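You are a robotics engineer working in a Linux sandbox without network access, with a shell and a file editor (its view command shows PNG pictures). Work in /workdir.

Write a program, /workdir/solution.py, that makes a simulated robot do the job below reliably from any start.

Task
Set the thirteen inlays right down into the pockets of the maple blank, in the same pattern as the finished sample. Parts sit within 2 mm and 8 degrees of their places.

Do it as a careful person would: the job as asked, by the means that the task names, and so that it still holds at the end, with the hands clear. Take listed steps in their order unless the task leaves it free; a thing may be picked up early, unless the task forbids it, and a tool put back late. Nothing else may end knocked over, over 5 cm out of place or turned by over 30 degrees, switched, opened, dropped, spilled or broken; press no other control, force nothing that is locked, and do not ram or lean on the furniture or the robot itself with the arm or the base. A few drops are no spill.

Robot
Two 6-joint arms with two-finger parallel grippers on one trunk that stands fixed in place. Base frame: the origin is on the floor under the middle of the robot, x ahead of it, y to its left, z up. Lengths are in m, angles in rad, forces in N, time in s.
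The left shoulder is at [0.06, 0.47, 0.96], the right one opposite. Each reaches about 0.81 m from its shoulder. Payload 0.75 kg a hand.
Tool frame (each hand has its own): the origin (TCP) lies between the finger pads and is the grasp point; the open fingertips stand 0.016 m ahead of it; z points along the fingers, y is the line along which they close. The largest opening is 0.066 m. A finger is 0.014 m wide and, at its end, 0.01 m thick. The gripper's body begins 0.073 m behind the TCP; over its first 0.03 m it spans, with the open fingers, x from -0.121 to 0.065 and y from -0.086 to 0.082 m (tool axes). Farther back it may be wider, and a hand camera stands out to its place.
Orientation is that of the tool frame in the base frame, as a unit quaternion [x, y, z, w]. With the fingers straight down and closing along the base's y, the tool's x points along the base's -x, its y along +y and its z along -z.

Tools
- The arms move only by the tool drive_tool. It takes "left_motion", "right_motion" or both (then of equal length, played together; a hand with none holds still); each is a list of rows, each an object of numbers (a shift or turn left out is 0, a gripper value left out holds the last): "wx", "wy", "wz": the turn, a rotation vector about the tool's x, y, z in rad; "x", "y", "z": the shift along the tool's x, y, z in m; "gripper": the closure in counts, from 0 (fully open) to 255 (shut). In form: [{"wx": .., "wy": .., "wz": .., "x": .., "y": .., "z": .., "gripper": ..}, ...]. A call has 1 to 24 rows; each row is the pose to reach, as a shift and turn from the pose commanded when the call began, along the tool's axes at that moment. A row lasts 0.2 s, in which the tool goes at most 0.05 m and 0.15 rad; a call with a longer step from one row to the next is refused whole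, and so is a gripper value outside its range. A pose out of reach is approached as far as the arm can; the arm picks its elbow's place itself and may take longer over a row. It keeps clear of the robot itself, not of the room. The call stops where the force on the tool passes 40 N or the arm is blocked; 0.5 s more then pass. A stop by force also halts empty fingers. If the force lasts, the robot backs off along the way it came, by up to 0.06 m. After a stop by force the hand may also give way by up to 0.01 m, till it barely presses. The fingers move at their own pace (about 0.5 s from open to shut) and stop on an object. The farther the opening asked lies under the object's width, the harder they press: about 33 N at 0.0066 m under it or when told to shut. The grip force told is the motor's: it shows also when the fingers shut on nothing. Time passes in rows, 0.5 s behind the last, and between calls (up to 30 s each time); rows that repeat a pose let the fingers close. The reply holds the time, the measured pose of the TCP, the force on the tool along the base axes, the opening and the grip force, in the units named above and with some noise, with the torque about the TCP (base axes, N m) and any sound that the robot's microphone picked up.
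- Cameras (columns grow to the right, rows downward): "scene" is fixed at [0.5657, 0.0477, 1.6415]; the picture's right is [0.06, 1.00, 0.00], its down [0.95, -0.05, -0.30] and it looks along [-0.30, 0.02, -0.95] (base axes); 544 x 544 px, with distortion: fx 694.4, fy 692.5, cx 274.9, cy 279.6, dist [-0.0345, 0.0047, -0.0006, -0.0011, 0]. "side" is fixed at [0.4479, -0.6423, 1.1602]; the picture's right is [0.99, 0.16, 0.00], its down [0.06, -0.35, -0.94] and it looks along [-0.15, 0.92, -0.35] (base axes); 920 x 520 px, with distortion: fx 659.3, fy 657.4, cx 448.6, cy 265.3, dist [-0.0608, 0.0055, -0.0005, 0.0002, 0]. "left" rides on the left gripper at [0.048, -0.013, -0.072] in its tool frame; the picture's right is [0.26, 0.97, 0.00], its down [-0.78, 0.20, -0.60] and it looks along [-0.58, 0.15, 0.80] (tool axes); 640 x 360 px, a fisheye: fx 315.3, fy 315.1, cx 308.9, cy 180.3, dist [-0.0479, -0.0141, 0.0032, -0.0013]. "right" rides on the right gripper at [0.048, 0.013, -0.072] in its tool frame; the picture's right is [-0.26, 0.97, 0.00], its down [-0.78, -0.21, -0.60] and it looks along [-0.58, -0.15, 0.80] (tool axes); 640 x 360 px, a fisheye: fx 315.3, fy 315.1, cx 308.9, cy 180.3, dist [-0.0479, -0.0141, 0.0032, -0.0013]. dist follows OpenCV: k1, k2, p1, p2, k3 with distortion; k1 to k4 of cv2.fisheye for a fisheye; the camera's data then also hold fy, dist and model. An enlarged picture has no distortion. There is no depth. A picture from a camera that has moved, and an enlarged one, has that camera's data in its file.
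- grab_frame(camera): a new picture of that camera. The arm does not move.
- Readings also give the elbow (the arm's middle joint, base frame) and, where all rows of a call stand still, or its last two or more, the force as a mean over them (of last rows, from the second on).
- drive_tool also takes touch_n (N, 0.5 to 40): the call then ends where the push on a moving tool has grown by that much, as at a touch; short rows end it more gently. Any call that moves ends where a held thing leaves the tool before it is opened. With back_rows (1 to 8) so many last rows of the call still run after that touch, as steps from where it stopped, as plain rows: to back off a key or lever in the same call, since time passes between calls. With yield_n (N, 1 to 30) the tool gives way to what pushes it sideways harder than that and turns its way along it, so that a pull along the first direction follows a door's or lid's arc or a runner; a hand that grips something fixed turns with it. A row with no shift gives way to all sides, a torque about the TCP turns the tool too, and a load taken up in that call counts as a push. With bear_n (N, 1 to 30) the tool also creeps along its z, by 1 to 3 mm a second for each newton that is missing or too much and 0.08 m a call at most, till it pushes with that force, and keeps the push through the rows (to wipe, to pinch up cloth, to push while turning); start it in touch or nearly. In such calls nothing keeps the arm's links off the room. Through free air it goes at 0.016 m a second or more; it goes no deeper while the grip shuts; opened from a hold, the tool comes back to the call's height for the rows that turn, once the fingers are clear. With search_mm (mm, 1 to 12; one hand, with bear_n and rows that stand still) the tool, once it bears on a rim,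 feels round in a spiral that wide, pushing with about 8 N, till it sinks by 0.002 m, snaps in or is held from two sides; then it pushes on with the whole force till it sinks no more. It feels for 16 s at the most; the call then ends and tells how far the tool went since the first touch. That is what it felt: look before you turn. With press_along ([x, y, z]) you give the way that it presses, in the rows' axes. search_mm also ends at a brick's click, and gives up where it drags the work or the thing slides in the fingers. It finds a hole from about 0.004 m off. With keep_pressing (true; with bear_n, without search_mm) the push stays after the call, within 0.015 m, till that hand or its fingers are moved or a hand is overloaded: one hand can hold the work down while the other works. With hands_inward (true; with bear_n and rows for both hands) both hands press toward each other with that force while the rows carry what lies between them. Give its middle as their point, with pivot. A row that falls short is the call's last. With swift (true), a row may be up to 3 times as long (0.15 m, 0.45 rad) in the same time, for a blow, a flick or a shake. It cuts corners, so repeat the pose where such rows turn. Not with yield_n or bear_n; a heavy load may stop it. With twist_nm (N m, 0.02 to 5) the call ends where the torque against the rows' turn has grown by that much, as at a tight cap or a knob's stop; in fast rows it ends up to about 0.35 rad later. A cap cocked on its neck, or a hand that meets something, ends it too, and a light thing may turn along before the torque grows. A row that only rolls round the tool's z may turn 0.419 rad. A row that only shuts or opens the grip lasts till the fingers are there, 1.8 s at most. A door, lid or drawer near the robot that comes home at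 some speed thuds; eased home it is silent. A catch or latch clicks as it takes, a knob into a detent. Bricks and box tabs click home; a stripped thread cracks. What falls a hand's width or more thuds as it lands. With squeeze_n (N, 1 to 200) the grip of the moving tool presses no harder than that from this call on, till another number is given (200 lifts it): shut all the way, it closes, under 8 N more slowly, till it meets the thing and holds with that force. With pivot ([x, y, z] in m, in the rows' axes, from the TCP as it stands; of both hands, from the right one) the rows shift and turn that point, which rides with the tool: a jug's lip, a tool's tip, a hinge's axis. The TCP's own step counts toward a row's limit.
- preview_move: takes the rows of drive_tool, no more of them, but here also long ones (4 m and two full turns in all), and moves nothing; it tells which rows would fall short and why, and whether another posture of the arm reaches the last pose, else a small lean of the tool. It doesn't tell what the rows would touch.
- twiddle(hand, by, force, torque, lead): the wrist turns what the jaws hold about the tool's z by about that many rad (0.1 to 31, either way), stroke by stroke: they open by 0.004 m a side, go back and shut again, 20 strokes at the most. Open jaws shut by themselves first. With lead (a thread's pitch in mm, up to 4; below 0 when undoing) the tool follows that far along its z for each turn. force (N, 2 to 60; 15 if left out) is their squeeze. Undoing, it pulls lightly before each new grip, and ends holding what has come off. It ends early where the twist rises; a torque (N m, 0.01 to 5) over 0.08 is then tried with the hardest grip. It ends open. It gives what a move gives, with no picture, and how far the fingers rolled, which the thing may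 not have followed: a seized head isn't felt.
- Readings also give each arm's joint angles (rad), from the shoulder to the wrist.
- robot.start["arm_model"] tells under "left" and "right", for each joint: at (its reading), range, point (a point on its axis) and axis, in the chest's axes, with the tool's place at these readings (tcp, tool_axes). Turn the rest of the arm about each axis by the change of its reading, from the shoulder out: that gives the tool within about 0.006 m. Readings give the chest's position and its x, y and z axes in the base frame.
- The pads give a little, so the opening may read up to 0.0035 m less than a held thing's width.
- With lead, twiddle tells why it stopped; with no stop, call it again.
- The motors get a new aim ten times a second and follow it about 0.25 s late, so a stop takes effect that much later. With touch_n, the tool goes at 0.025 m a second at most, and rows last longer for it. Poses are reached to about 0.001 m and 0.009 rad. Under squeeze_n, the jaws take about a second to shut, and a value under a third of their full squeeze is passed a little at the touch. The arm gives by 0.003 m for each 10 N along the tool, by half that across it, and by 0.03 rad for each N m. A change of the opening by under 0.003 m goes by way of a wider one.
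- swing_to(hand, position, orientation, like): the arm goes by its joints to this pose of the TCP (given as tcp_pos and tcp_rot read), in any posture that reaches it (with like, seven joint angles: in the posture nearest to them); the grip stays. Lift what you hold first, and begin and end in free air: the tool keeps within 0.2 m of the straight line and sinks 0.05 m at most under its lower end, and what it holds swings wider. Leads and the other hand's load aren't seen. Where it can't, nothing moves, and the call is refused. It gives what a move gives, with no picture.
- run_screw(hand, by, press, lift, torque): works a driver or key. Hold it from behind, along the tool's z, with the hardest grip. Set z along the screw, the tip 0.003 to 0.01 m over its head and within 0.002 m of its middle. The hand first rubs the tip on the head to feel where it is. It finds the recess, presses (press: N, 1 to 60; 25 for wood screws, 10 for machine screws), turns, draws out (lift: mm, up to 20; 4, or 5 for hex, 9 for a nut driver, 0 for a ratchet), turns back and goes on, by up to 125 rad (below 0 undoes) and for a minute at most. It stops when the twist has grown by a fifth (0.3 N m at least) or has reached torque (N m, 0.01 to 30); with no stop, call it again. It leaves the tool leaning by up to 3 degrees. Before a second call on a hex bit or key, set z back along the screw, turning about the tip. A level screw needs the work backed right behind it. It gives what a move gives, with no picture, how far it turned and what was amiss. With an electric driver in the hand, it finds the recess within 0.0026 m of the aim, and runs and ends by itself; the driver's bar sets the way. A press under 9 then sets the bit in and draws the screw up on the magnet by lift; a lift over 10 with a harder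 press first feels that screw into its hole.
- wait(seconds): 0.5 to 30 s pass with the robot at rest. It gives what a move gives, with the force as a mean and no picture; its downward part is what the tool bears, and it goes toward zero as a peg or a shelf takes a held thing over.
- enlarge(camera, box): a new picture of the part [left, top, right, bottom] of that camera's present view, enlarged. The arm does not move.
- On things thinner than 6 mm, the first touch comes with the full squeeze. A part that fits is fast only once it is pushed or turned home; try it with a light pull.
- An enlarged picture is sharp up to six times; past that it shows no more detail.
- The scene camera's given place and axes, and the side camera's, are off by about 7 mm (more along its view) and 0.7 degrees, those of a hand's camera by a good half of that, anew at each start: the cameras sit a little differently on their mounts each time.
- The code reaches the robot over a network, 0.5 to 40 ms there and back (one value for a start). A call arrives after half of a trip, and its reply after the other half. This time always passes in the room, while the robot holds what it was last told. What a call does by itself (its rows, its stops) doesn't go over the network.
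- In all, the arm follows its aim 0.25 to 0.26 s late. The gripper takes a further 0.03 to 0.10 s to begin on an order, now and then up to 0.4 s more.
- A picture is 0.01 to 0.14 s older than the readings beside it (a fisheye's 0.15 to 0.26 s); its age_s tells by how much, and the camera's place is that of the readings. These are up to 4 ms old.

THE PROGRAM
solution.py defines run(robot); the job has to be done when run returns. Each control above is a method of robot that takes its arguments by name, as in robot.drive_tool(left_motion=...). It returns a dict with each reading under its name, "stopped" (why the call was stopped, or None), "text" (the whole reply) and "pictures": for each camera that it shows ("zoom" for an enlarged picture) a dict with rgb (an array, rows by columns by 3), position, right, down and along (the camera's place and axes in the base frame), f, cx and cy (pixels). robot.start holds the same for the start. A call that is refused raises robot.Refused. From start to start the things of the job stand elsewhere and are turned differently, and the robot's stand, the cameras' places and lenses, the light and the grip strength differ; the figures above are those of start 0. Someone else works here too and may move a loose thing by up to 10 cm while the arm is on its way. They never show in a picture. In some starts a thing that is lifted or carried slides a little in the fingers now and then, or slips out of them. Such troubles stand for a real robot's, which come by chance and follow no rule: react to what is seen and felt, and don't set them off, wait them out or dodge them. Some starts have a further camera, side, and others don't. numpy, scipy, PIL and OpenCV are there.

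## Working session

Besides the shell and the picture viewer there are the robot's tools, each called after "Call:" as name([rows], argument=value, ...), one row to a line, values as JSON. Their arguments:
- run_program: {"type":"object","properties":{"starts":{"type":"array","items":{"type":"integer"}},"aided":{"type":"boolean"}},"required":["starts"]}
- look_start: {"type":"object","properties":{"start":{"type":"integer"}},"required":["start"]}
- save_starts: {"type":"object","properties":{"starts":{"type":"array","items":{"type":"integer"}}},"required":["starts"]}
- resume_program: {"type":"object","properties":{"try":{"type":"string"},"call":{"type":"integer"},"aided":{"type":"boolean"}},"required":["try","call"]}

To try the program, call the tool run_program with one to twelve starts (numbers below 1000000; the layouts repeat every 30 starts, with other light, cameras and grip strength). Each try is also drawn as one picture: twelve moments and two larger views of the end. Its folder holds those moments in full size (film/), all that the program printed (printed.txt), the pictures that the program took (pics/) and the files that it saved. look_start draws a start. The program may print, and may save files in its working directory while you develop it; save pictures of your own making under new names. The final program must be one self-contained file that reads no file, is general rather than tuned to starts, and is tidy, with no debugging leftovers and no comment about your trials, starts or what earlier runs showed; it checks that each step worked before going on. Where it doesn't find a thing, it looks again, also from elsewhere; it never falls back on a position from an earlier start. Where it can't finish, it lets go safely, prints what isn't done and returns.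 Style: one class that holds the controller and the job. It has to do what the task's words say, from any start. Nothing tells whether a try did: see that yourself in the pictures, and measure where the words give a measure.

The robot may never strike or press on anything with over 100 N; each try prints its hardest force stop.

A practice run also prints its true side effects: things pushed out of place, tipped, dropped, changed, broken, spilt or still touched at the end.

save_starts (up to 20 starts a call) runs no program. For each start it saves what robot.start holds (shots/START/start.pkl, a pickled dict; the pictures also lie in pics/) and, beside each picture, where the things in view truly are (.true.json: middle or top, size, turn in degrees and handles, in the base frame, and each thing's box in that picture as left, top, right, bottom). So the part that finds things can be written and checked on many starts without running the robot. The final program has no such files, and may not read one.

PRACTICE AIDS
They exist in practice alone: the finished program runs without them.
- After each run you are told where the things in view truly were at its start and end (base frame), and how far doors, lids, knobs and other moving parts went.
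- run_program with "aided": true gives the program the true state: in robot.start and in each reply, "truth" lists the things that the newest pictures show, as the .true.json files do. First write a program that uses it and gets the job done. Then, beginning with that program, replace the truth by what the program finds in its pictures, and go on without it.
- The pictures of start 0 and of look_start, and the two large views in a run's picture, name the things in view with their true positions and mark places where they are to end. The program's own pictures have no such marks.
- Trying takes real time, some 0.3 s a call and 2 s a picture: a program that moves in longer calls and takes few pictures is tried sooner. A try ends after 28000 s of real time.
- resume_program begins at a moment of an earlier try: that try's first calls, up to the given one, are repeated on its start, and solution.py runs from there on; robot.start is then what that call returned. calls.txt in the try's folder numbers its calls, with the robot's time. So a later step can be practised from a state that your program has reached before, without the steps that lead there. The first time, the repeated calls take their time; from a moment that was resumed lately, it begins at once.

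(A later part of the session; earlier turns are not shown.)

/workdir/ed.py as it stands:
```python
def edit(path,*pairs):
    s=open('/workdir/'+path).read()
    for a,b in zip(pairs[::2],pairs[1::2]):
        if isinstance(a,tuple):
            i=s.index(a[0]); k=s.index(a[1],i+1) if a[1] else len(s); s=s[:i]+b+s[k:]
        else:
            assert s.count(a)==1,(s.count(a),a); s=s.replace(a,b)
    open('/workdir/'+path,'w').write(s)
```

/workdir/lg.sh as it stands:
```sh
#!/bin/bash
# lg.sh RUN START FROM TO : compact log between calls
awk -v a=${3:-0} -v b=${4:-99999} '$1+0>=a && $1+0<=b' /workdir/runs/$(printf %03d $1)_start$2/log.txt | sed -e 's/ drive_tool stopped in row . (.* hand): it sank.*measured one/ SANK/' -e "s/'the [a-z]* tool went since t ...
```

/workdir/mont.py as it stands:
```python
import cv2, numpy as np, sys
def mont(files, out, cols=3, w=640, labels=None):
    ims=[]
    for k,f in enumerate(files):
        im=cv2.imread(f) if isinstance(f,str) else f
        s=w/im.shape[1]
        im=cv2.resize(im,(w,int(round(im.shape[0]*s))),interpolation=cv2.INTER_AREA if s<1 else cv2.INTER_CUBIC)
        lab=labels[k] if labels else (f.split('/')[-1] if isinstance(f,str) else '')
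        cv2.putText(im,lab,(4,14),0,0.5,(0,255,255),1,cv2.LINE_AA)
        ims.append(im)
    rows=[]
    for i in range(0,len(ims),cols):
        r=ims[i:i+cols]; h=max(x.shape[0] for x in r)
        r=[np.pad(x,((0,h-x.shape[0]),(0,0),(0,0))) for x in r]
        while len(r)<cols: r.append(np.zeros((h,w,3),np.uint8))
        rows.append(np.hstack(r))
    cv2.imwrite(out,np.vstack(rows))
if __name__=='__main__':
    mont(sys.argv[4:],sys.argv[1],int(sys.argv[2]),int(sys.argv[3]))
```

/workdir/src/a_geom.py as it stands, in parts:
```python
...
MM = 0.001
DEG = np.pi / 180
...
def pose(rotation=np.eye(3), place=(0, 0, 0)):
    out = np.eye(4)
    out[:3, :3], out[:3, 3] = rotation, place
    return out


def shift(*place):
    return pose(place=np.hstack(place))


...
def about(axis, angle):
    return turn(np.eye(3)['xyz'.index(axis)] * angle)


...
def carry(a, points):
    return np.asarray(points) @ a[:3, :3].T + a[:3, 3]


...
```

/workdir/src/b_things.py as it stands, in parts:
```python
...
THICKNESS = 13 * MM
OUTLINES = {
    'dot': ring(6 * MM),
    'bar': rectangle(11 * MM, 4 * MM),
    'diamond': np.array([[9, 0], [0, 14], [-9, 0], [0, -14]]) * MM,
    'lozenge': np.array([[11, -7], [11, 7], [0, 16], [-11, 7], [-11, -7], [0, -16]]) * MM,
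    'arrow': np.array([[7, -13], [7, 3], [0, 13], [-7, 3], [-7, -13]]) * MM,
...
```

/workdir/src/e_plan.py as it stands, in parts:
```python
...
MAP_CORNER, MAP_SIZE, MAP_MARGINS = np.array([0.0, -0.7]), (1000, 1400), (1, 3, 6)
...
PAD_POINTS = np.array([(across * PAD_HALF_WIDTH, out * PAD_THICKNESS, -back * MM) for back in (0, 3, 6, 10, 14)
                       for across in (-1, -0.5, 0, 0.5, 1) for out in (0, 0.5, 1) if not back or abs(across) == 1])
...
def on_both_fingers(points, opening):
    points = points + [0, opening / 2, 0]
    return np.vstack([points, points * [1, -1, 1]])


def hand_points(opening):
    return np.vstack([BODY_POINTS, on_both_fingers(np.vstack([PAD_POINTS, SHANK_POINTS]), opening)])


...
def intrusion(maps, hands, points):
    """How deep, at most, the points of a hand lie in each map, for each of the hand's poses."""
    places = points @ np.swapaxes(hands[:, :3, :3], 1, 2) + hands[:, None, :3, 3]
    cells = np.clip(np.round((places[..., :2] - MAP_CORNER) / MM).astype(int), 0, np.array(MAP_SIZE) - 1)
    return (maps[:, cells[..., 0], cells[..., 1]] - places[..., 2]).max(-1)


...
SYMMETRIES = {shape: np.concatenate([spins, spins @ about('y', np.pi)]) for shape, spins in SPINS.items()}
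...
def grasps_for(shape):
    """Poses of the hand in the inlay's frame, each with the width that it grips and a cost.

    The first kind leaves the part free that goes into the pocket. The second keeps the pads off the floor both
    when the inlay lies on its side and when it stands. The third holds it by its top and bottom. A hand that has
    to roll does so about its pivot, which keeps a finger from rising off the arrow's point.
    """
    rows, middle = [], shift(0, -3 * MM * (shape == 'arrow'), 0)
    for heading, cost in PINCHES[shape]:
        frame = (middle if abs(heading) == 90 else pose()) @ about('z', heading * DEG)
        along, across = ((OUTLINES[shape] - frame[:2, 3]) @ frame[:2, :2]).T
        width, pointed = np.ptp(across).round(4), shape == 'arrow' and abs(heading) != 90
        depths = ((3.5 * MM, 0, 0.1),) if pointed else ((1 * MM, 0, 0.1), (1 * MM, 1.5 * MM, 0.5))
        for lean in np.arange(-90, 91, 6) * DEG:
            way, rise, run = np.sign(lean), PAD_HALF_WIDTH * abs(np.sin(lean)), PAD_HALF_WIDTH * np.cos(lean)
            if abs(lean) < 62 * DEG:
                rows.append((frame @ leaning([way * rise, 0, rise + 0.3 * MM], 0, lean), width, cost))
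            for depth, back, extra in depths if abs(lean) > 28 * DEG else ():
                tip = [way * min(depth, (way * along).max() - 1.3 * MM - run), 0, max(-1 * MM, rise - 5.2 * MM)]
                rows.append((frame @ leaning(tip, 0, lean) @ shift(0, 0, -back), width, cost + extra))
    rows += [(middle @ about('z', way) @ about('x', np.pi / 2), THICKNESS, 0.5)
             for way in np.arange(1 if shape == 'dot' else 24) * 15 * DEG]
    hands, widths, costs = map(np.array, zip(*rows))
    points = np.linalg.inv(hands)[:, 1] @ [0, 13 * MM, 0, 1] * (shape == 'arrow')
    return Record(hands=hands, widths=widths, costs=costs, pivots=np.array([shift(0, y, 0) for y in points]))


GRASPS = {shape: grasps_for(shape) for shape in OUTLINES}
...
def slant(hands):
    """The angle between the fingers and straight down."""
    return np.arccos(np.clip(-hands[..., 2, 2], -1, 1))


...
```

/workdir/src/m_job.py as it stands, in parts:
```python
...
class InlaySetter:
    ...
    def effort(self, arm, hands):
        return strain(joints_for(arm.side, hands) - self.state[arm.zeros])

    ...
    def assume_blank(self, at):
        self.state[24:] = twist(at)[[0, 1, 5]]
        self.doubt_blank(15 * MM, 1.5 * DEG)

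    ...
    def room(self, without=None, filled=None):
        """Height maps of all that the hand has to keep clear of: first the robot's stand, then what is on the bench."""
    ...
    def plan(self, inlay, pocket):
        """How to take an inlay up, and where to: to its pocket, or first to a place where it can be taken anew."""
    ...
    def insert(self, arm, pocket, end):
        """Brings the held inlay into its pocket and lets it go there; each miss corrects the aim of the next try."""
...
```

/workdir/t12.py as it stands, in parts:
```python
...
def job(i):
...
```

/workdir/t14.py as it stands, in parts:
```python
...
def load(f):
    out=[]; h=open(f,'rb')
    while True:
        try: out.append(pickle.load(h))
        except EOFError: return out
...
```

```bash
cd /workdir; cat exp/devhead.py; cat mk.sh; cat v.py | head -30; ls shots/24 shots/24/pics
```

```text
# ======================================================================= development hooks
import pickle, time, functools, traceback, os
np.set_printoptions(precision=4,suppress=True,linewidth=200)
def show(six): return '[%s |%s]'%(' '.join('%.1f'%x for x in six[:3]*1000),' '.join('%.1f'%x for x in six[3:]/DEG))
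def mm(v): return '(%s)'%' '.join('%.1f'%x for x in np.asarray(v)*1000)
CALLS=open('calls.pkl','wb'); LOG=open('log.txt','w'); G=Record(n=0,clock=0,calls=0,job=None,pic=None,reply=None)
def say(*a): print('%4d %5.0f'%(G.calls,G.clock),*a,file=LOG,flush=True)
def overlay(p,f,good=(0,255,0)):
    if not hasattr(p,'im') or not hasattr(f,'edges'): return
    for q,h in zip(project(p,carry(f.at,f.edges.points)),f.hits):
        if np.abs(q).max()<5000: cv2.circle(p.im,tuple(np.round(q*16).astype(int)),12,good if h>0.4 else (255,0,255),-1,cv2.LINE_AA,4)
    cv2.imwrite('v%03d.jpg'%p.n,p.im)
def keep(p,**more):
    G.n+=1; p.n=G.n; G.pic=p; j=G.job
    pickle.dump(dict(rgb=cv2.imencode('.png',p.rgb)[1],f=p.f,centre=p.centre,at=p.at,blank=j.blank,board=j.board,bench=j.bench,sample=j.sample,done=set(j.done),call=G.calls,**more),open('k%03d.pkl'%p.n,'wb'))
    p.im=np.clip(255*(p.rgb[:,:,::-1]/255.)**0.7,0,255).astype(np.uint8); cv2.imwrite('v%03d.jpg'%p.n,p.im)
def tilt_of(T): return np.degrees(np.arccos(min(1,abs(T[2,2]))))
def told(x): return '%s %s %s t%.0f y%.0f s%.2f'%(x.colour,x.shape,mm(x.pose[:3,3]),tilt_of(x.pose),np.degrees(np.arctan2(x.pose[1,0],x.pose[0,0])),x.support)
class Spy:
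    def __init__(s,robot): s.r=robot; s.start=robot.start; s.Refused=robot.Refused
    def __getattr__(s,name):
        def call(**k):
            r=getattr(s.r,name)(**k); G.calls+=1; G.clock=r.get('clock',G.clock); G.reply=r
            for side,arm in G.job.arms.items() if G.job else ():
                if side+'_joint angles' in r and (side+'_motion' in k or k.get('camera')==side or k.get('hand')==side):
                    import sys; fr=sys._getframe(1); names=[]
                    while fr and len(names)<4:
                        if fr.f_code.co_name not in ('new','send','follow','<genexpr>'): names.append(fr.f_code.co_name)
                        fr=fr.f_back
                    q=np.array(r[side+'_joint angles'])[[0,1,3,4,5,6]]*JOINT_SIGNS[side]
                    pickle.dump(dict(n=G.calls,t=G.clock,name=name,who=names,side=side,q=q,F=r[side+'_ft_force'],T=r[side+'_ft_torque'],o=r[side+'_opening'],rows=k.get(side+'_motion'),cmd0=arm.command,hand=moved(hand_at(side,q+G.job.state[arm.zeros]),G.job.state[arm.flex]),stopped=r.get('stopped')),CALLS); CALLS.flush()
            if r.get('stopped') or 'search_mm' in k:
                say('  !',name,r.get('stopped'),[l for l in r['text'].split('\n') if not l.startswith(('left','right','chest','clock','stopped'))])
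            elif name=='drive_tool':
                x=[l for l in r['text'].split('\n') if l.strip() and not l.startswith(('left','right','chest','clock','stopped'))]
                if x: say('  ~',x)
            return r
        return call
def after(owner,name):
    def deco(hook):
        old=owner[name] if isinstance(owner,dict) else getattr(owner,name)
        def new(*a,**k):
            out=old(*a,**k); hook(out,*a,**k); return out
        owner.__setitem__(name,new) if isinstance(owner,dict) else setattr(owner,name,new)
    return deco
J=InlaySetter
@after(J,'look')
def _(p,s,arm,target,width): keep(p,arm={k:v for k,v in vars(arm).items() if k!='lens'})
@after(J,'overview')
def _(p,s): keep(p,arm={}); say('overview pic',p.n,'cast',p.cast)
@after(globals(),'fit_pose')
def _(f,p,*a,**k): G.fit=f; G.fits=getattr(G,'fits',[])[-4:]+[f]
@after(globals(),'refit_inlay')
def _(f,p,inlay,guess,*a,**k): f.guess=guess; G.refits=getattr(G,'refits',[])[-20:]+[f]
@after(J,'find_own_fingertips')
def _(ok,s,arm): overlay(G.pic,G.fit); say('fingertips',arm.side,ok,'%.2f'%G.fit.support,show(gap(CAMERA_MOUNTS[arm.side],arm.mount)))
@after(J,'learn')
def _(o,s,arm,spot,surprise,information): G.surprise=surprise
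@after(J,'fit_blank')
def _(ok,s,arm,p,pocket,*a,**k): G.fit=G.fit if len(G.fits)<5 else max(G.fits,key=lambda f:f.evidence); overlay(p,G.fit,(255,255,0)); say('   blank pic',p.n,pocket,ok,'s%.2f n%d'%(G.fit.support,G.fit.count),show(G.surprise) if ok else '')
_fb=J.fit_blank
def fit_blank(*a,**k): G.fits=[]; return _fb(*a,**k)
J.fit_blank=fit_blank
@after(J,'calibrate')
def _(o,s,arm): say('calibrated',arm.side,'cast',s.casts[arm.side],s.state[arm.zeros]/DEG,'blank',s.state[24:])
@after(J,'read_sample')
def _(o,s,p): say('sample',p.n,''.join((c or '?')[0] for c in s.colours),None if s.sample is None else twist(s.sample)[[0,1,5]])
@after(J,'note_inlays')
def _(found,s,p,*a):
    for f in found: overlay(p,f); say('   found pic',p.n,told(f))
@after(J,'plan')
def _(p,s,inlay,pocket):
    say('plan',pocket,told(inlay),'cost %.1f'%p.cost,*((p.arm.side,'w%.0f'%(p.width*1e3),'slant %.0f>%.0f'%(slant(p.hand)/DEG,slant(p.end@p.grasp)/DEG),'roll %.0f'%np.degrees(np.arcsin(p.hand[2,1])),'seat' if p.goal.pocket is not None else 'rest %s t%.0f'%(mm(p.end[:3,3]),tilt_of(p.end))) if np.isfinite(p.cost) else ()))
_track=J.track
def track(s,arm,inlay,reach):
    G.refits=[]
    try: _track(s,arm,inlay,reach)
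    finally: f=max(G.refits,key=lambda f:f.merit); overlay(G.pic,f); say('   track pic',G.pic.n,'s%.2f c%.2f n%d'%(f.support,f.coloured,f.count),show(gap(f.guess,f.pose)),'z %.1f'%(f.pose[2,3]*1e3))
J.track=track
@after(J,'set_fingers')
def _(o,s,arm,opening,**k): say('   fingers %.1f -> %.1f'%(opening*1e3,arm.opening*1e3),'hand',mm(s.hand(arm)[:3,3]))
_held=J.refit_held
def refit_held(s,arm,p):
    before=arm.held.at; G.refits=[]; ok=_held(s,arm,p); H=s.hand(arm)@arm.held.at
    f=min(G.refits,key=lambda f:np.abs(f.pose-H).max()); overlay(p,f)
    say('   held pic',p.n,ok,'s%.2f c%.2f n%d'%(f.support,f.coloured,f.count),'first' if f is G.refits[0] else 'SLID(%.2f)'%G.refits[0].support,show(gap(before,arm.held.at)),'o%.1f'%(arm.opening*1e3)); return ok
J.refit_held=refit_held
@after(J,'sight_pocket')
def _(off,s,arm,pocket,reach,clear=True): say('  off' if clear else '  RESULT',mm(off if clear else G.R@off),'tilt %.1f'%tilt_of(s.hand(arm)@arm.held.at),'q',arm.joints.round(2))
@after(J,'judge')
def _(ok,s,p,pocket): f=G.refits[-1]; overlay(p,f); say('  '+('HOME' if ok.home else 'PROUD' if ok.proud else 'OUT'),pocket,'pic',p.n,'s%.2f c%.2f n%d'%(f.support,f.coloured,f.count),show(gap(f.guess,f.pose)))
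@after(J,'press_home')
def _(o,s,pocket,at): say('  PRESSED',pocket,mm(foot(at)-foot(s.seat(pocket))))
@after(J,'enter')
def _(o,s,arm,way,hook,aim):
    seat=s.seat(way.goal.pocket); out=outward(arm.side,seat); o=out@seat[:3,:3]; G.R=np.array([out,np.cross(UP,out),UP])
    say('  ENTER',arm.held.shape,way.goal.pocket,arm.side,'sl%.0f'%(slant(s.hand(arm))/DEG),'tilt%.0f'%(np.linalg.norm(hook.tilt)/DEG),'wend%.0f'%(np.linalg.norm(way.goal.tilt)/DEG),'down%.0f pull%.0f'%tuple(np.degrees(np.arccos(-unit(v)@o)) for v in (hook.down,hook.pull)),'aim',mm(G.R@aim),'F',(G.R@G.reply[arm.side+'_ft_force']).round(0))
@after(J,'press')
def _(o,s,arm,hand,depths,sway=0,drag=0): say('  PRESS sway%.1f'%(sway*1e3))
@after(J,'order_pockets')
def _(o,s): say('order',s.earlier)
@after(J,'assume_blank')
def _(o,s,at): say('assume blank',twist(at)[[0,1,5]])
@after(J,'survey')
def _(o,s,p): say('survey',len(s.loose),'lacking',s.lacking())
@after(J,'search')
def _(o,s): say('SEARCHED',s.searches,len(s.loose),'lacking',s.lacking())
def note(s,trouble): say('MISHAP',trouble); print('M%d'%G.calls,trouble)
J.note=note
def run(robot):
    G.job=J(Spy(robot)); t0=time.process_time()
    try: G.job.run()
    except Exception: say(traceback.format_exc()); raise
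    say('END cpu %.0f'%(time.process_time()-t0))
#!/bin/bash
cd /workdir; (for f in src/*.py; do cat $f; echo; echo; done; [ -n "$1" ] && cat exp/devhead.py "$@") > solution.py
# v.py RUN START pics...  -> /tmp/m.png
import sys,cv2,numpy as np
from mont import mont
run,st=sys.argv[1:3]; a=sys.argv[3:]; crop=1.0; raw=False
if a[0].startswith('c'): crop=float(a[0][1:]); a=a[1:]
if a[0]=='raw': raw=True; a=a[1:]
ims=[]
for n in a:
    d=f'/workdir/runs/{int(run):03d}_start{st}'
    if raw:
        import pickle; im=cv2.imdecode(pickle.load(open(f'{d}/k{int(n):03d}.pkl','rb'))['rgb'],1)[:,:,::-1]; im=(255*(im/255.)**.7).astype(np.uint8)
    else: im=cv2.imread(f'{d}/v{int(n):03d}.jpg')
    h,w=im.shape[:2]; m=int((1-crop)/2*h); k=int((1-crop)/2*w); ims.append(im[m:h-m,k:w-k].copy())
n=len(ims); cols=min(n,4) if n!=6 else 3
mont(ims,'/tmp/m.png',cols,{1:900,2:600,3:480}.get(cols,380),a)
shots/24:
pics
start.pkl

shots/24/pics:
000_left.json
000_left.png
000_left.true.json
000_right.json
000_right.png
000_right.true.json
000_scene.json
000_scene.png
000_scene.true.json
000_side.json
000_side.png
000_side.true.json
```

```bash
cd /workdir; ./lg.sh 021 174 380 425 | cut -c1-220; python3 - <<'EOF'
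import json
for t in json.load(open('/workdir/shots/24/pics/000_scene.true.json')) if isinstance(json.load(open('/workdir/shots/24/pics/000_scene.true.json')),list) else json.load(open('/workdir/shots/24/pics/000_scene.true.json')).get('things',[]):
    if 'arrow' in t['name'] or 'blank' in t['name'] or 'board' in t['name']: print(t)
EOF
```

```text
{'name': 'red arrow inlay', 'centre': [0.553, 0.016, 0.747], 'size': [0.026, 0.014, 0.013], 'yaw': -73.0, 'tilt': 90, 'foot_top_z': [0.74, 0.754], 'box': [345, 433, 369, 454]}
{'name': 'red arrow inlay', 'centre': [0.491, 0.098, 0.753], 'size': [0.026, 0.014, 0.013], 'yaw': -162.0, 'tilt': 0, 'foot_top_z': [0.747, 0.76], 'box': [394, 367, 413, 388]}
{'name': 'felt-topped inlay board', 'centre': [0.495, -0.054, 0.743], 'size': [0.36, 0.082, 0.007], 'yaw': -90.0, 'tilt': 0, 'foot_top_z': [0.74, 0.747], 'box': [138, 345, 434, 495]}awk: fatal: cannot open file `/workdir/runs/017_start174/log.txt' for reading: No such file or directory
```

```bash
cd /workdir; cat lg.sh; ./lg.sh 21 174 380 425 | cut -c1-220; cat shots/24/pics/000_scene.true.json | python3 -c "
import json,sys
d=json.load(sys.stdin); d=d if isinstance(d,list) else d['things']
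for t in d: print(t['name'],t.get('centre') or t.get('top'),t['size'],t['yaw'],t.get('tilt'))"
```

```text
#!/bin/bash
# lg.sh RUN START FROM TO : compact log between calls
awk -v a=${3:-0} -v b=${4:-99999} '$1+0>=a && $1+0<=b' /workdir/runs/$(printf %03d $1)_start$2/log.txt | sed -e 's/ drive_tool stopped in row . (.* hand): it sank.*measured one/ SANK/' -e "s/'the [a-z]* tool went since the first touch: //" -e 's/ q \[.*//' -e 's/  */ /g' | cut -c1-200
 381 858 blank pic 117 11 True s0.89 n233 [-0.4 -0.6 0.5 |-0.3 -0.0 0.0]
 381 858 HOME 11 pic 117 s0.67 c0.77 n24 [0.3 0.7 -0.1 |-3.4 0.8 0.1]
 381 858 plan 0 red arrow (561.4 20.8 746.9) t90 y-21 s0.74 cost 7.6 right w26 slant 48>42 roll -0 rest (491.7 -49.3 753.5) t0
 386 874 found pic 118 red arrow (558.3 18.1 746.9) t90 y-83 s0.94
 386 874 plan 0 red arrow (558.3 18.1 746.9) t90 y-83 s0.94 cost 8.3 right w26 slant 38>40 roll 10 rest (491.7 -49.3 754.8) t14
 388 886 track pic 119 s0.93 c1.00 n102 [0.6 2.7 0.0 |0.0 0.0 -0.2] z 746.9
 392 891 track pic 120 s0.86 c1.00 n99 [-0.4 -0.9 -0.3 |-0.0 0.0 0.2] z 746.6
 393 893 ! drive_tool stopped in row 1 (right hand): the held thing left the tool; the commanded pose is now the measured one []
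 393 893 MISHAP the right arm stopped: stopped in row 1 (right hand): the held thing left the tool; the commanded pose is now the measured one
 394 894 ! drive_tool stopped in row 1 (right hand): the held thing left the tool; the commanded pose is now the measured one []
 394 894 MISHAP the right arm stopped: stopped in row 1 (right hand): the held thing left the tool; the commanded pose is now the measured one
 403 899 overview pic 121 cast [-0.0278 -0.0063]
 403 899 found pic 121 red arrow (575.7 30.4 750.8) t77 y45 s0.88
 403 899 found pic 121 black dot (479.4 -99.8 747.6) t72 y97 s0.67
 403 899 survey 2 lacking set()
 403 899 plan 0 red arrow (575.7 30.4 750.8) t77 y45 s0.88 cost 5.9 left w26 slant 48>40 roll 6 rest (491.7 -49.3 754.8) t14
 406 915 found pic 122 red arrow (573.6 28.3 746.9) t90 y-47 s0.90
 406 915 found pic 122 black bar (578.7 4.7 747.9) t53 y-98 s0.73
 408 922 found pic 123 red arrow (571.7 29.0 746.9) t90 y170 s0.89
 408 922 found pic 123 black bar (576.2 8.6 747.5) t51 y-95 s0.65
 408 922 plan 0 red arrow (571.7 29.0 746.9) t90 y170 s0.89 cost 11.5 left w26 slant 49>42 roll -8 rest (491.7 -49.3 753.5) t0
 410 933 track pic 124 s0.82 c0.99 n100 [-0.5 -1.5 -0.3 |0.1 0.1 0.8] z 746.6
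 417 943 track pic 125 s0.83 c1.00 n97 [1.1 0.2 0.4 |-0.0 0.1 0.2] z 747.0
 418 944 fingers 0.0 -> 16.4 hand (569.4 25.4 748.6)
 419 945 fingers 40.0 -> 40.0 hand (567.8 21.6 749.1)
 419 945 MISHAP the fingers did not close on the red arrow as they should
red arrow inlay [0.553, 0.016, 0.747] [0.026, 0.014, 0.013] -73.0 90
black dot inlay [0.472, -0.002, 0.753] [0.012, 0.012, 0.013] 86.0 0
teal bar inlay [0.516, -0.132, 0.753] [0.008, 0.022, 0.013] 3.0 0
purple diamond inlay [0.459, -0.168, 0.753] [0.028, 0.018, 0.013] 55.0 0
black bar inlay [0.424, 0.078, 0.746] [0.008, 0.022, 0.013] -104.0 0
red dot inlay [0.503, -0.007, 0.753] [0.012, 0.012, 0.013] 89.0 0
teal lozenge inlay [0.472, -0.054, 0.753] [0.032, 0.022, 0.013] -82.0 0
red dot inlay [0.53, -0.168, 0.753] [0.012, 0.012, 0.013] 160.0 0
black bar inlay [0.409, -0.247, 0.746] [0.008, 0.022, 0.013] 0.0 0
purple diamond inlay [0.439, 0.037, 0.748] [0.028, 0.018, 0.013] 99.0 90
teal bar inlay [0.517, -0.08, 0.753] [0.008, 0.022, 0.013] -10.0 0
black dot inlay [0.471, -0.106, 0.753] [0.012, 0.012, 0.013] 87.0 0
red arrow inlay [0.491, 0.098, 0.753] [0.026, 0.014, 0.013] -162.0 0
green cue tip [0.462, 0.219, 0.761] [0.014, 0.014, 0.008] -90.0 0
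blue cue tip [0.462, 0.273, 0.761] [0.014, 0.014, 0.008] -90.0 0
felt-topped inlay board [0.495, -0.054, 0.743] [0.36, 0.082, 0.007] -90.0 0
```

```bash
cd /workdir; python3 v.py 21 174 118 119 120 122 123 125; cat dev.py; python3 - <<'EOF'
import pickle,numpy as np,sys
sys.path.insert(0,'/workdir')
from dev import *
d=pickle.load(open('/workdir/runs/021_start174/k118.pkl','rb'))
print(d['blank'],d['board'])
EOF
```

```text
import glob, json, pickle, time, sys
for f in sorted(glob.glob('/workdir/src/*.py')): exec(compile(open(f).read(),f,'exec'))
np.set_printoptions(precision=4,suppress=True,linewidth=200)
from mont import mont
def load(png):
    d=json.load(open(png[:-4]+'.json'))
    d={k:(np.array(v) if isinstance(v,list) else v) for k,v in d.items()}
    d['rgb']=cv2.imread(png)[:,:,::-1].copy()
    return d
def draw(pic,fits,scale=1,gain=1.0):
    im=np.clip(pic.rgb[:,:,::-1].astype(np.float32)*gain,0,255).astype(np.uint8)
    if scale!=1: im=cv2.resize(im,None,fx=scale,fy=scale,interpolation=cv2.INTER_CUBIC)
    for f in fits:
        if f is None or not hasattr(f,'edges'): continue
        for p,h in zip(project(pic,carry(f.at,f.edges.points)),f.hits):
            if np.abs(p).max()<5000: cv2.circle(im,tuple(np.round(((p+0.5)*scale-0.5)*16).astype(int)),14,(0,255,0) if h>0.4 else (255,0,255),-1,cv2.LINE_AA,4)
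    return im
def show(six): return '[%s |%s]'%(' '.join('%6.2f'%x for x in six[:3]*1000),' '.join('%6.2f'%x for x in six[3:]/DEG))
def kpic(run,n):
    d=pickle.load(open(glob.glob(f'/workdir/runs/{run:03d}_*' if isinstance(run,int) else f'/workdir/runs/{run}')[0]+f'/k{n:03d}.pkl','rb'))
    p=developed(cv2.imdecode(d['rgb'],1),d['f'],d['centre'],d['at']); p.n=n
    return p,Record(**d['arm']),d
[[ 0.9999 -0.0114  0.      0.6101]
 [ 0.0114  0.9999  0.     -0.0592]
 [ 0.      0.      1.      0.788 ]
 [ 0.      0.      0.      1.    ]] [[ 1.      0.0055  0.      0.5037]
 [-0.0055  1.      0.     -0.0499]
 [ 0.      0.      1.      0.747 ]
 [ 0.      0.      0.      1.    ]]
```

View /tmp/m.png

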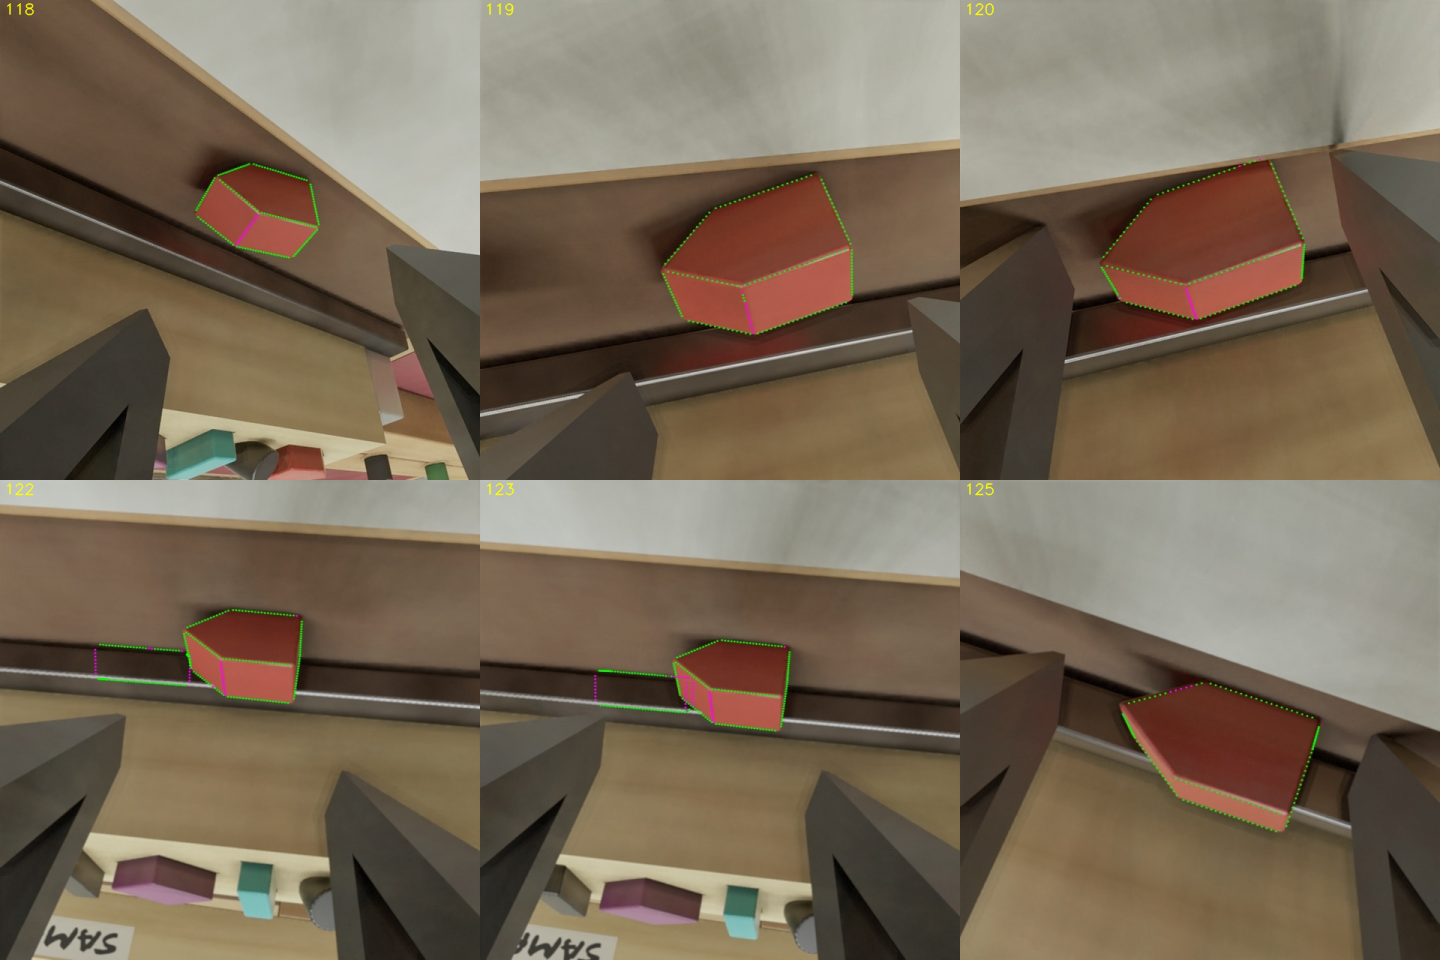

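```bash
cd /workdir; cat > t38.py <<'EOF'
from t12 import *
j=job(24)
d=pickle.load(open('/workdir/runs/021_start174/k118.pkl','rb'))
j.assume_blank(d['blank']); j.bench=j.blank; j.board=d['board']; j.sample=d['sample']
x=[x for x in j.loose if x.shape=='arrow' and x.tilt>70][0]
x.pose[:2,3]=[.5583,.0181]
j.loose=[x]
maps=j.room(x); g=GRASPS['arrow']
for side,arm in j.arms.items():
  rows=[]
  for si,S in enumerate(SYMMETRIES['arrow']):
    for roll in np.array([0,12,-12,22,-22])*DEG:
        rolled=g.hands@g.pivots@about('x',roll)@np.linalg.inv(g.pivots)
        hands=x.pose@S@rolled
        t=slant(hands); e=j.effort(arm,hands)
        for k in np.flatnonzero((t<70*DEG)&np.isfinite(e)):
            pts=np.vstack([hand_points(g.widths[k]+8*MM),on_both_fingers(PAD_POINTS,g.widths[k])])
            dd=intrusion(maps,hands[k][None],pts)[:,0]/MM
            P=carry(hands[k],pts); c=np.round((P[:,:2]-MAP_CORNER)/MM).astype(int); dep=maps[0][c[:,0],c[:,1]]-P[:,2]; w=dep.argmax()
            rows.append((dd[0],si,roll/DEG,k,g.widths[k]*1000,t[k]/DEG,e[k],hands[k][2,1],*(pts[w]*1000),maps[0][c[w,0],c[w,1]]*1000))
  rows.sort(); print(side,len(rows))
  for r in rows[:12]: print(np.round(r,1))
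p=j.plan(x,0); print(p.cost)
EOF
python3 t38.py
```

```text
left 116
[  2.6   0.    0.  220.   13.   30.    1.    0.    7.  -15.5   0.  746. ]
[  2.6   1.    0.  236.   13.   30.    1.   -0.   -7.   20.5   0.  746. ]
[  3.2   1.   12.  144.   26.   54.9   0.9  -0.1  67.   28.  -80.  740. ]
[  4.6   1.   22.  140.   26.   46.4   0.   -0.3   7.   27.   -6.  746. ]
[  4.6   1.   22.  142.   26.   51.7   0.   -0.3   7.   27.   -6.  746. ]
[  4.8   1.   12.  140.   26.   43.4   0.5  -0.2   7.   27.   -3.  746. ]
[  4.8   1.   12.  142.   26.   49.1   0.6  -0.1   7.   27.   -3.  746. ]
[   6.     1.   -12.   206.    26.    43.4    0.5    0.2 -123.   -28.  -100.   740. ]
[  6.3   0.  -12.  220.   13.   32.1   0.    0.2   7.  -20.5   0.  746. ]
[  6.3   1.   12.  236.   13.   32.1   0.2  -0.2  -7.   20.5   0.  746. ]
[  6.5   0.    0.  219.   13.   45.    0.    0.   38.   60.9 -87.  788. ]
[  6.8   1.  -22.  208.   26.   41.4   0.    0.3  -7.  -27.   -3.  746. ]
right 80
[  4.8   1.    0.  140.   26.   42.    0.7   0.    7.   27.    0.  746. ]
[  4.8   1.    0.  142.   26.   48.    0.4   0.    7.   27.    0.  746. ]
[  4.8   1.    0.  206.   26.   42.    0.7  -0.   -7.  -27.    0.  746. ]
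[  5.    1.  -12.  140.   26.   43.4   0.9   0.2   7.  -27.    0.  740. ]
[  5.5   1.  -12.  138.   26.   37.7   0.3   0.2   7.  -27.    0.  740. ]
[  5.5   1.   12.  208.   26.   37.7   0.5  -0.2  -7.   27.    0.  740. ]
[  6.    1.  -12.  136.   26.   32.1   1.1   0.2   7.  -27.    0.  740. ]
[  6.    1.   12.  210.   26.   32.1   1.6  -0.2  -7.   27.    0.  740. ]
[  6.3   1.    0.  144.   26.   54.    0.4   0.   67.  -28.  -80.  746. ]
[  8.9   1.    0.  137.   26.   36.    1.3   0.    7.   17.    0.  746. ]
[  8.9   1.    0.  207.   26.   36.    1.3  -0.   -7.  -17.    0.  746. ]
[  9.    1.    0.  139.   26.   42.    0.5   0.    7.   17.    0.  746. ]
inf
```

```bash
cd /workdir; PYTHONPATH=. python3 - <<'EOF'
from ed import edit
edit('src/e_plan.py', """    rows += [(middle @ about('z', way) @ about('x', np.pi / 2), THICKNESS, 0.5)
             for way in np.arange(1 if shape == 'dot' else 24) * 15 * DEG]
""", """    for way in np.arange(1 if shape == 'dot' else 24) * 15 * DEG:
        frame = middle @ about('z', way) @ about('x', np.pi / 2)
        overlap = -((OUTLINES[shape] - frame[:2, 3]) @ frame[:2, 2]).min()
        rows += [(frame @ shift(0, 0, -back), THICKNESS, cost) for back, cost in ((0, 0.5), (2.5 * MM, 1.3))
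                 if overlap - back > 3.4 * MM]
""")
EOF
python3 t38.py | tail -1; timeout 500 python3 t12.py 24 4 8 18
```

```text
8.787205089888843
24 0.612 41s ord 5s ba10:4.8>l43t9 ba8:5.4>r43t9 di9/90:5.8>l48t0 ar0/90:8.1>>r24t0
4 0.501 14s ord 9s
8 0.605 15s ord 5s ba8:3.6r42t5 ba10:5.1>l43t9 ar12/90:7.3>>l42t0
18 0.447 15s ord 10s ar12/90:6.0>l0t0
```

```bash
cd /workdir; ./mk.sh exp/none.py; python3 -c "import ast;ast.parse(open('solution.py').read())"; cat dry3.py | head -40
```

```text
src=open('/workdir/dry.py').read().split('r=R(); run(r)')[0]; exec(src)
r=R(); r.Refused=KeyError; j=InlaySetter(Spy(r)); Gd=Spy.__init__.__globals__['G']; Gd.job=j
j.state[24:]=[0.6,0,0.05]; j.bench=j.blank; j.park_both()
cnt=[0]
def sp(s,arm,pocket,reach,clear=True):
    cnt[0]+=not clear
    return s.off_seat(arm,pocket)*[1,1,0]+[0,0,(0.006,0.004,0.0045,0)[cnt[0]%4]]
type(j).sight_pocket=sp
for pocket in range(13):
    arm=j.arms['right' if pocket<7 else 'left']; shape=POCKETS[pocket][0]; gr=GRASPS[shape]
    w=j.deliveries(j.room(),arm,shape,gr,j.seat_goals(pocket)); k=(w.costs+gr.costs).argmin(); at=inverse(gr.hands[k])
    arm.held=Record(colour='red',shape=shape,width=gr.widths[k],at=at,gripped=at,first=at)
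    try: j.insert(arm,pocket,w.poses[k])
    except Mishap as e: print(e)
    j.done.add(pocket)
print(open('log.txt').read())
```

```bash
cd /workdir; cat > lint.py <<'EOF'
import ast,builtins,sys,re,symtable
src=open(sys.argv[1] if len(sys.argv)>1 else 'solution.py').read(); tree=ast.parse(src)
top=symtable.symtable(src,'s','exec'); defined={s.get_name() for s in top.get_symbols() if s.is_assigned() or s.is_imported() or s.is_namespace()}
used=set()
def walk(t):
    for s in t.get_symbols():
        if s.is_referenced() and (s.is_global() or t is top):
            used.add(s.get_name())
            if s.get_name() not in defined and not hasattr(builtins,s.get_name()): print('undefined',s.get_name(),'in',t.get_name())
        if t.get_type()=='function' and s.is_local() and not s.is_referenced() and not s.get_name().startswith(('_','.')):
            if not any(s.get_name() in [x.get_name() for x in c.get_symbols()] for c in t.get_children()): print('unused local',s.get_name(),'in',t.get_name())
    for c in t.get_children(): walk(c)
walk(top); print('unused globals',sorted(defined-used))
cls=[n for n in tree.body if isinstance(n,ast.ClassDef) and n.name=='InlaySetter'][0]
meth={n.name for n in cls.body if isinstance(n,ast.FunctionDef)}
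st={n.attr for n in ast.walk(cls) if isinstance(n,ast.Attribute) and isinstance(n.value,ast.Name) and n.value.id=='self' and isinstance(n.ctx,ast.Store)}
ld={n.attr for n in ast.walk(cls) if isinstance(n,ast.Attribute) and isinstance(n.value,ast.Name) and n.value.id=='self' and isinstance(n.ctx,ast.Load)}
print('unknown attrs',ld-meth-st,'unused',(meth|st)-ld)
print('long lines',[(i+1,len(l)) for i,l in enumerate(src.split('\n')) if len(l)>120][:60])
EOF
./mk.sh; python3 lint.py; ./mk.sh exp/none.py
```

```text
unused local faces in frustum
unused local keep in some
unused local step in flat_edges
unused local size in find_inlays
unused local hand in fingers
unused local opening in fingers
unused local overlap in grasps_for
unused local shape in way_in
unused local hook in way_in
unused local last_tilt in way_in
unused local aim in way_in
unused local without in room
unused local grip in send
unused local origin in send
unused local top in travel
unused local self in widest_opening
unused local maps in widest_opening
unused local hand in widest_opening
unused local ahead in view
unused local inlay in forget
unused local kind in candidates
unused local known in lacking
unused local attitude in resting_places
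unused local yaws in resting_places
unused local tips in resting_places
unused local self in seat_goals
unused local shape in seat_goals
unused local axis in seat_goals
unused local sign in seat_goals
unused local cost in order_pockets
unused local self in open_pockets
unused local sight in refit_held
unused local tried in choose_hook
unused local away in choose_hook
unused local maps in press_home
unused local self in note
unused globals ['FINGER_SECTIONS', 'PAD_THICKNESS', 'POCKET_PLAY', '_', 'attitudes', 'grasps_for', 'hooks_for', 'run', 'taper']
unknown attrs set() unused {'__init__', 'run'}
long lines [(210, 124), (457, 121), (535, 121), (562, 123), (953, 121), (1053, 121), (1118, 131), (1227, 121), (1229, 124), (1276, 122), (1350, 124), (1527, 123), (1535, 128), (1539, 129), (1544, 126), (1561, 124), (1694, 121), (1769, 121), (1778, 121), (1822, 124), (1860, 121)]
```

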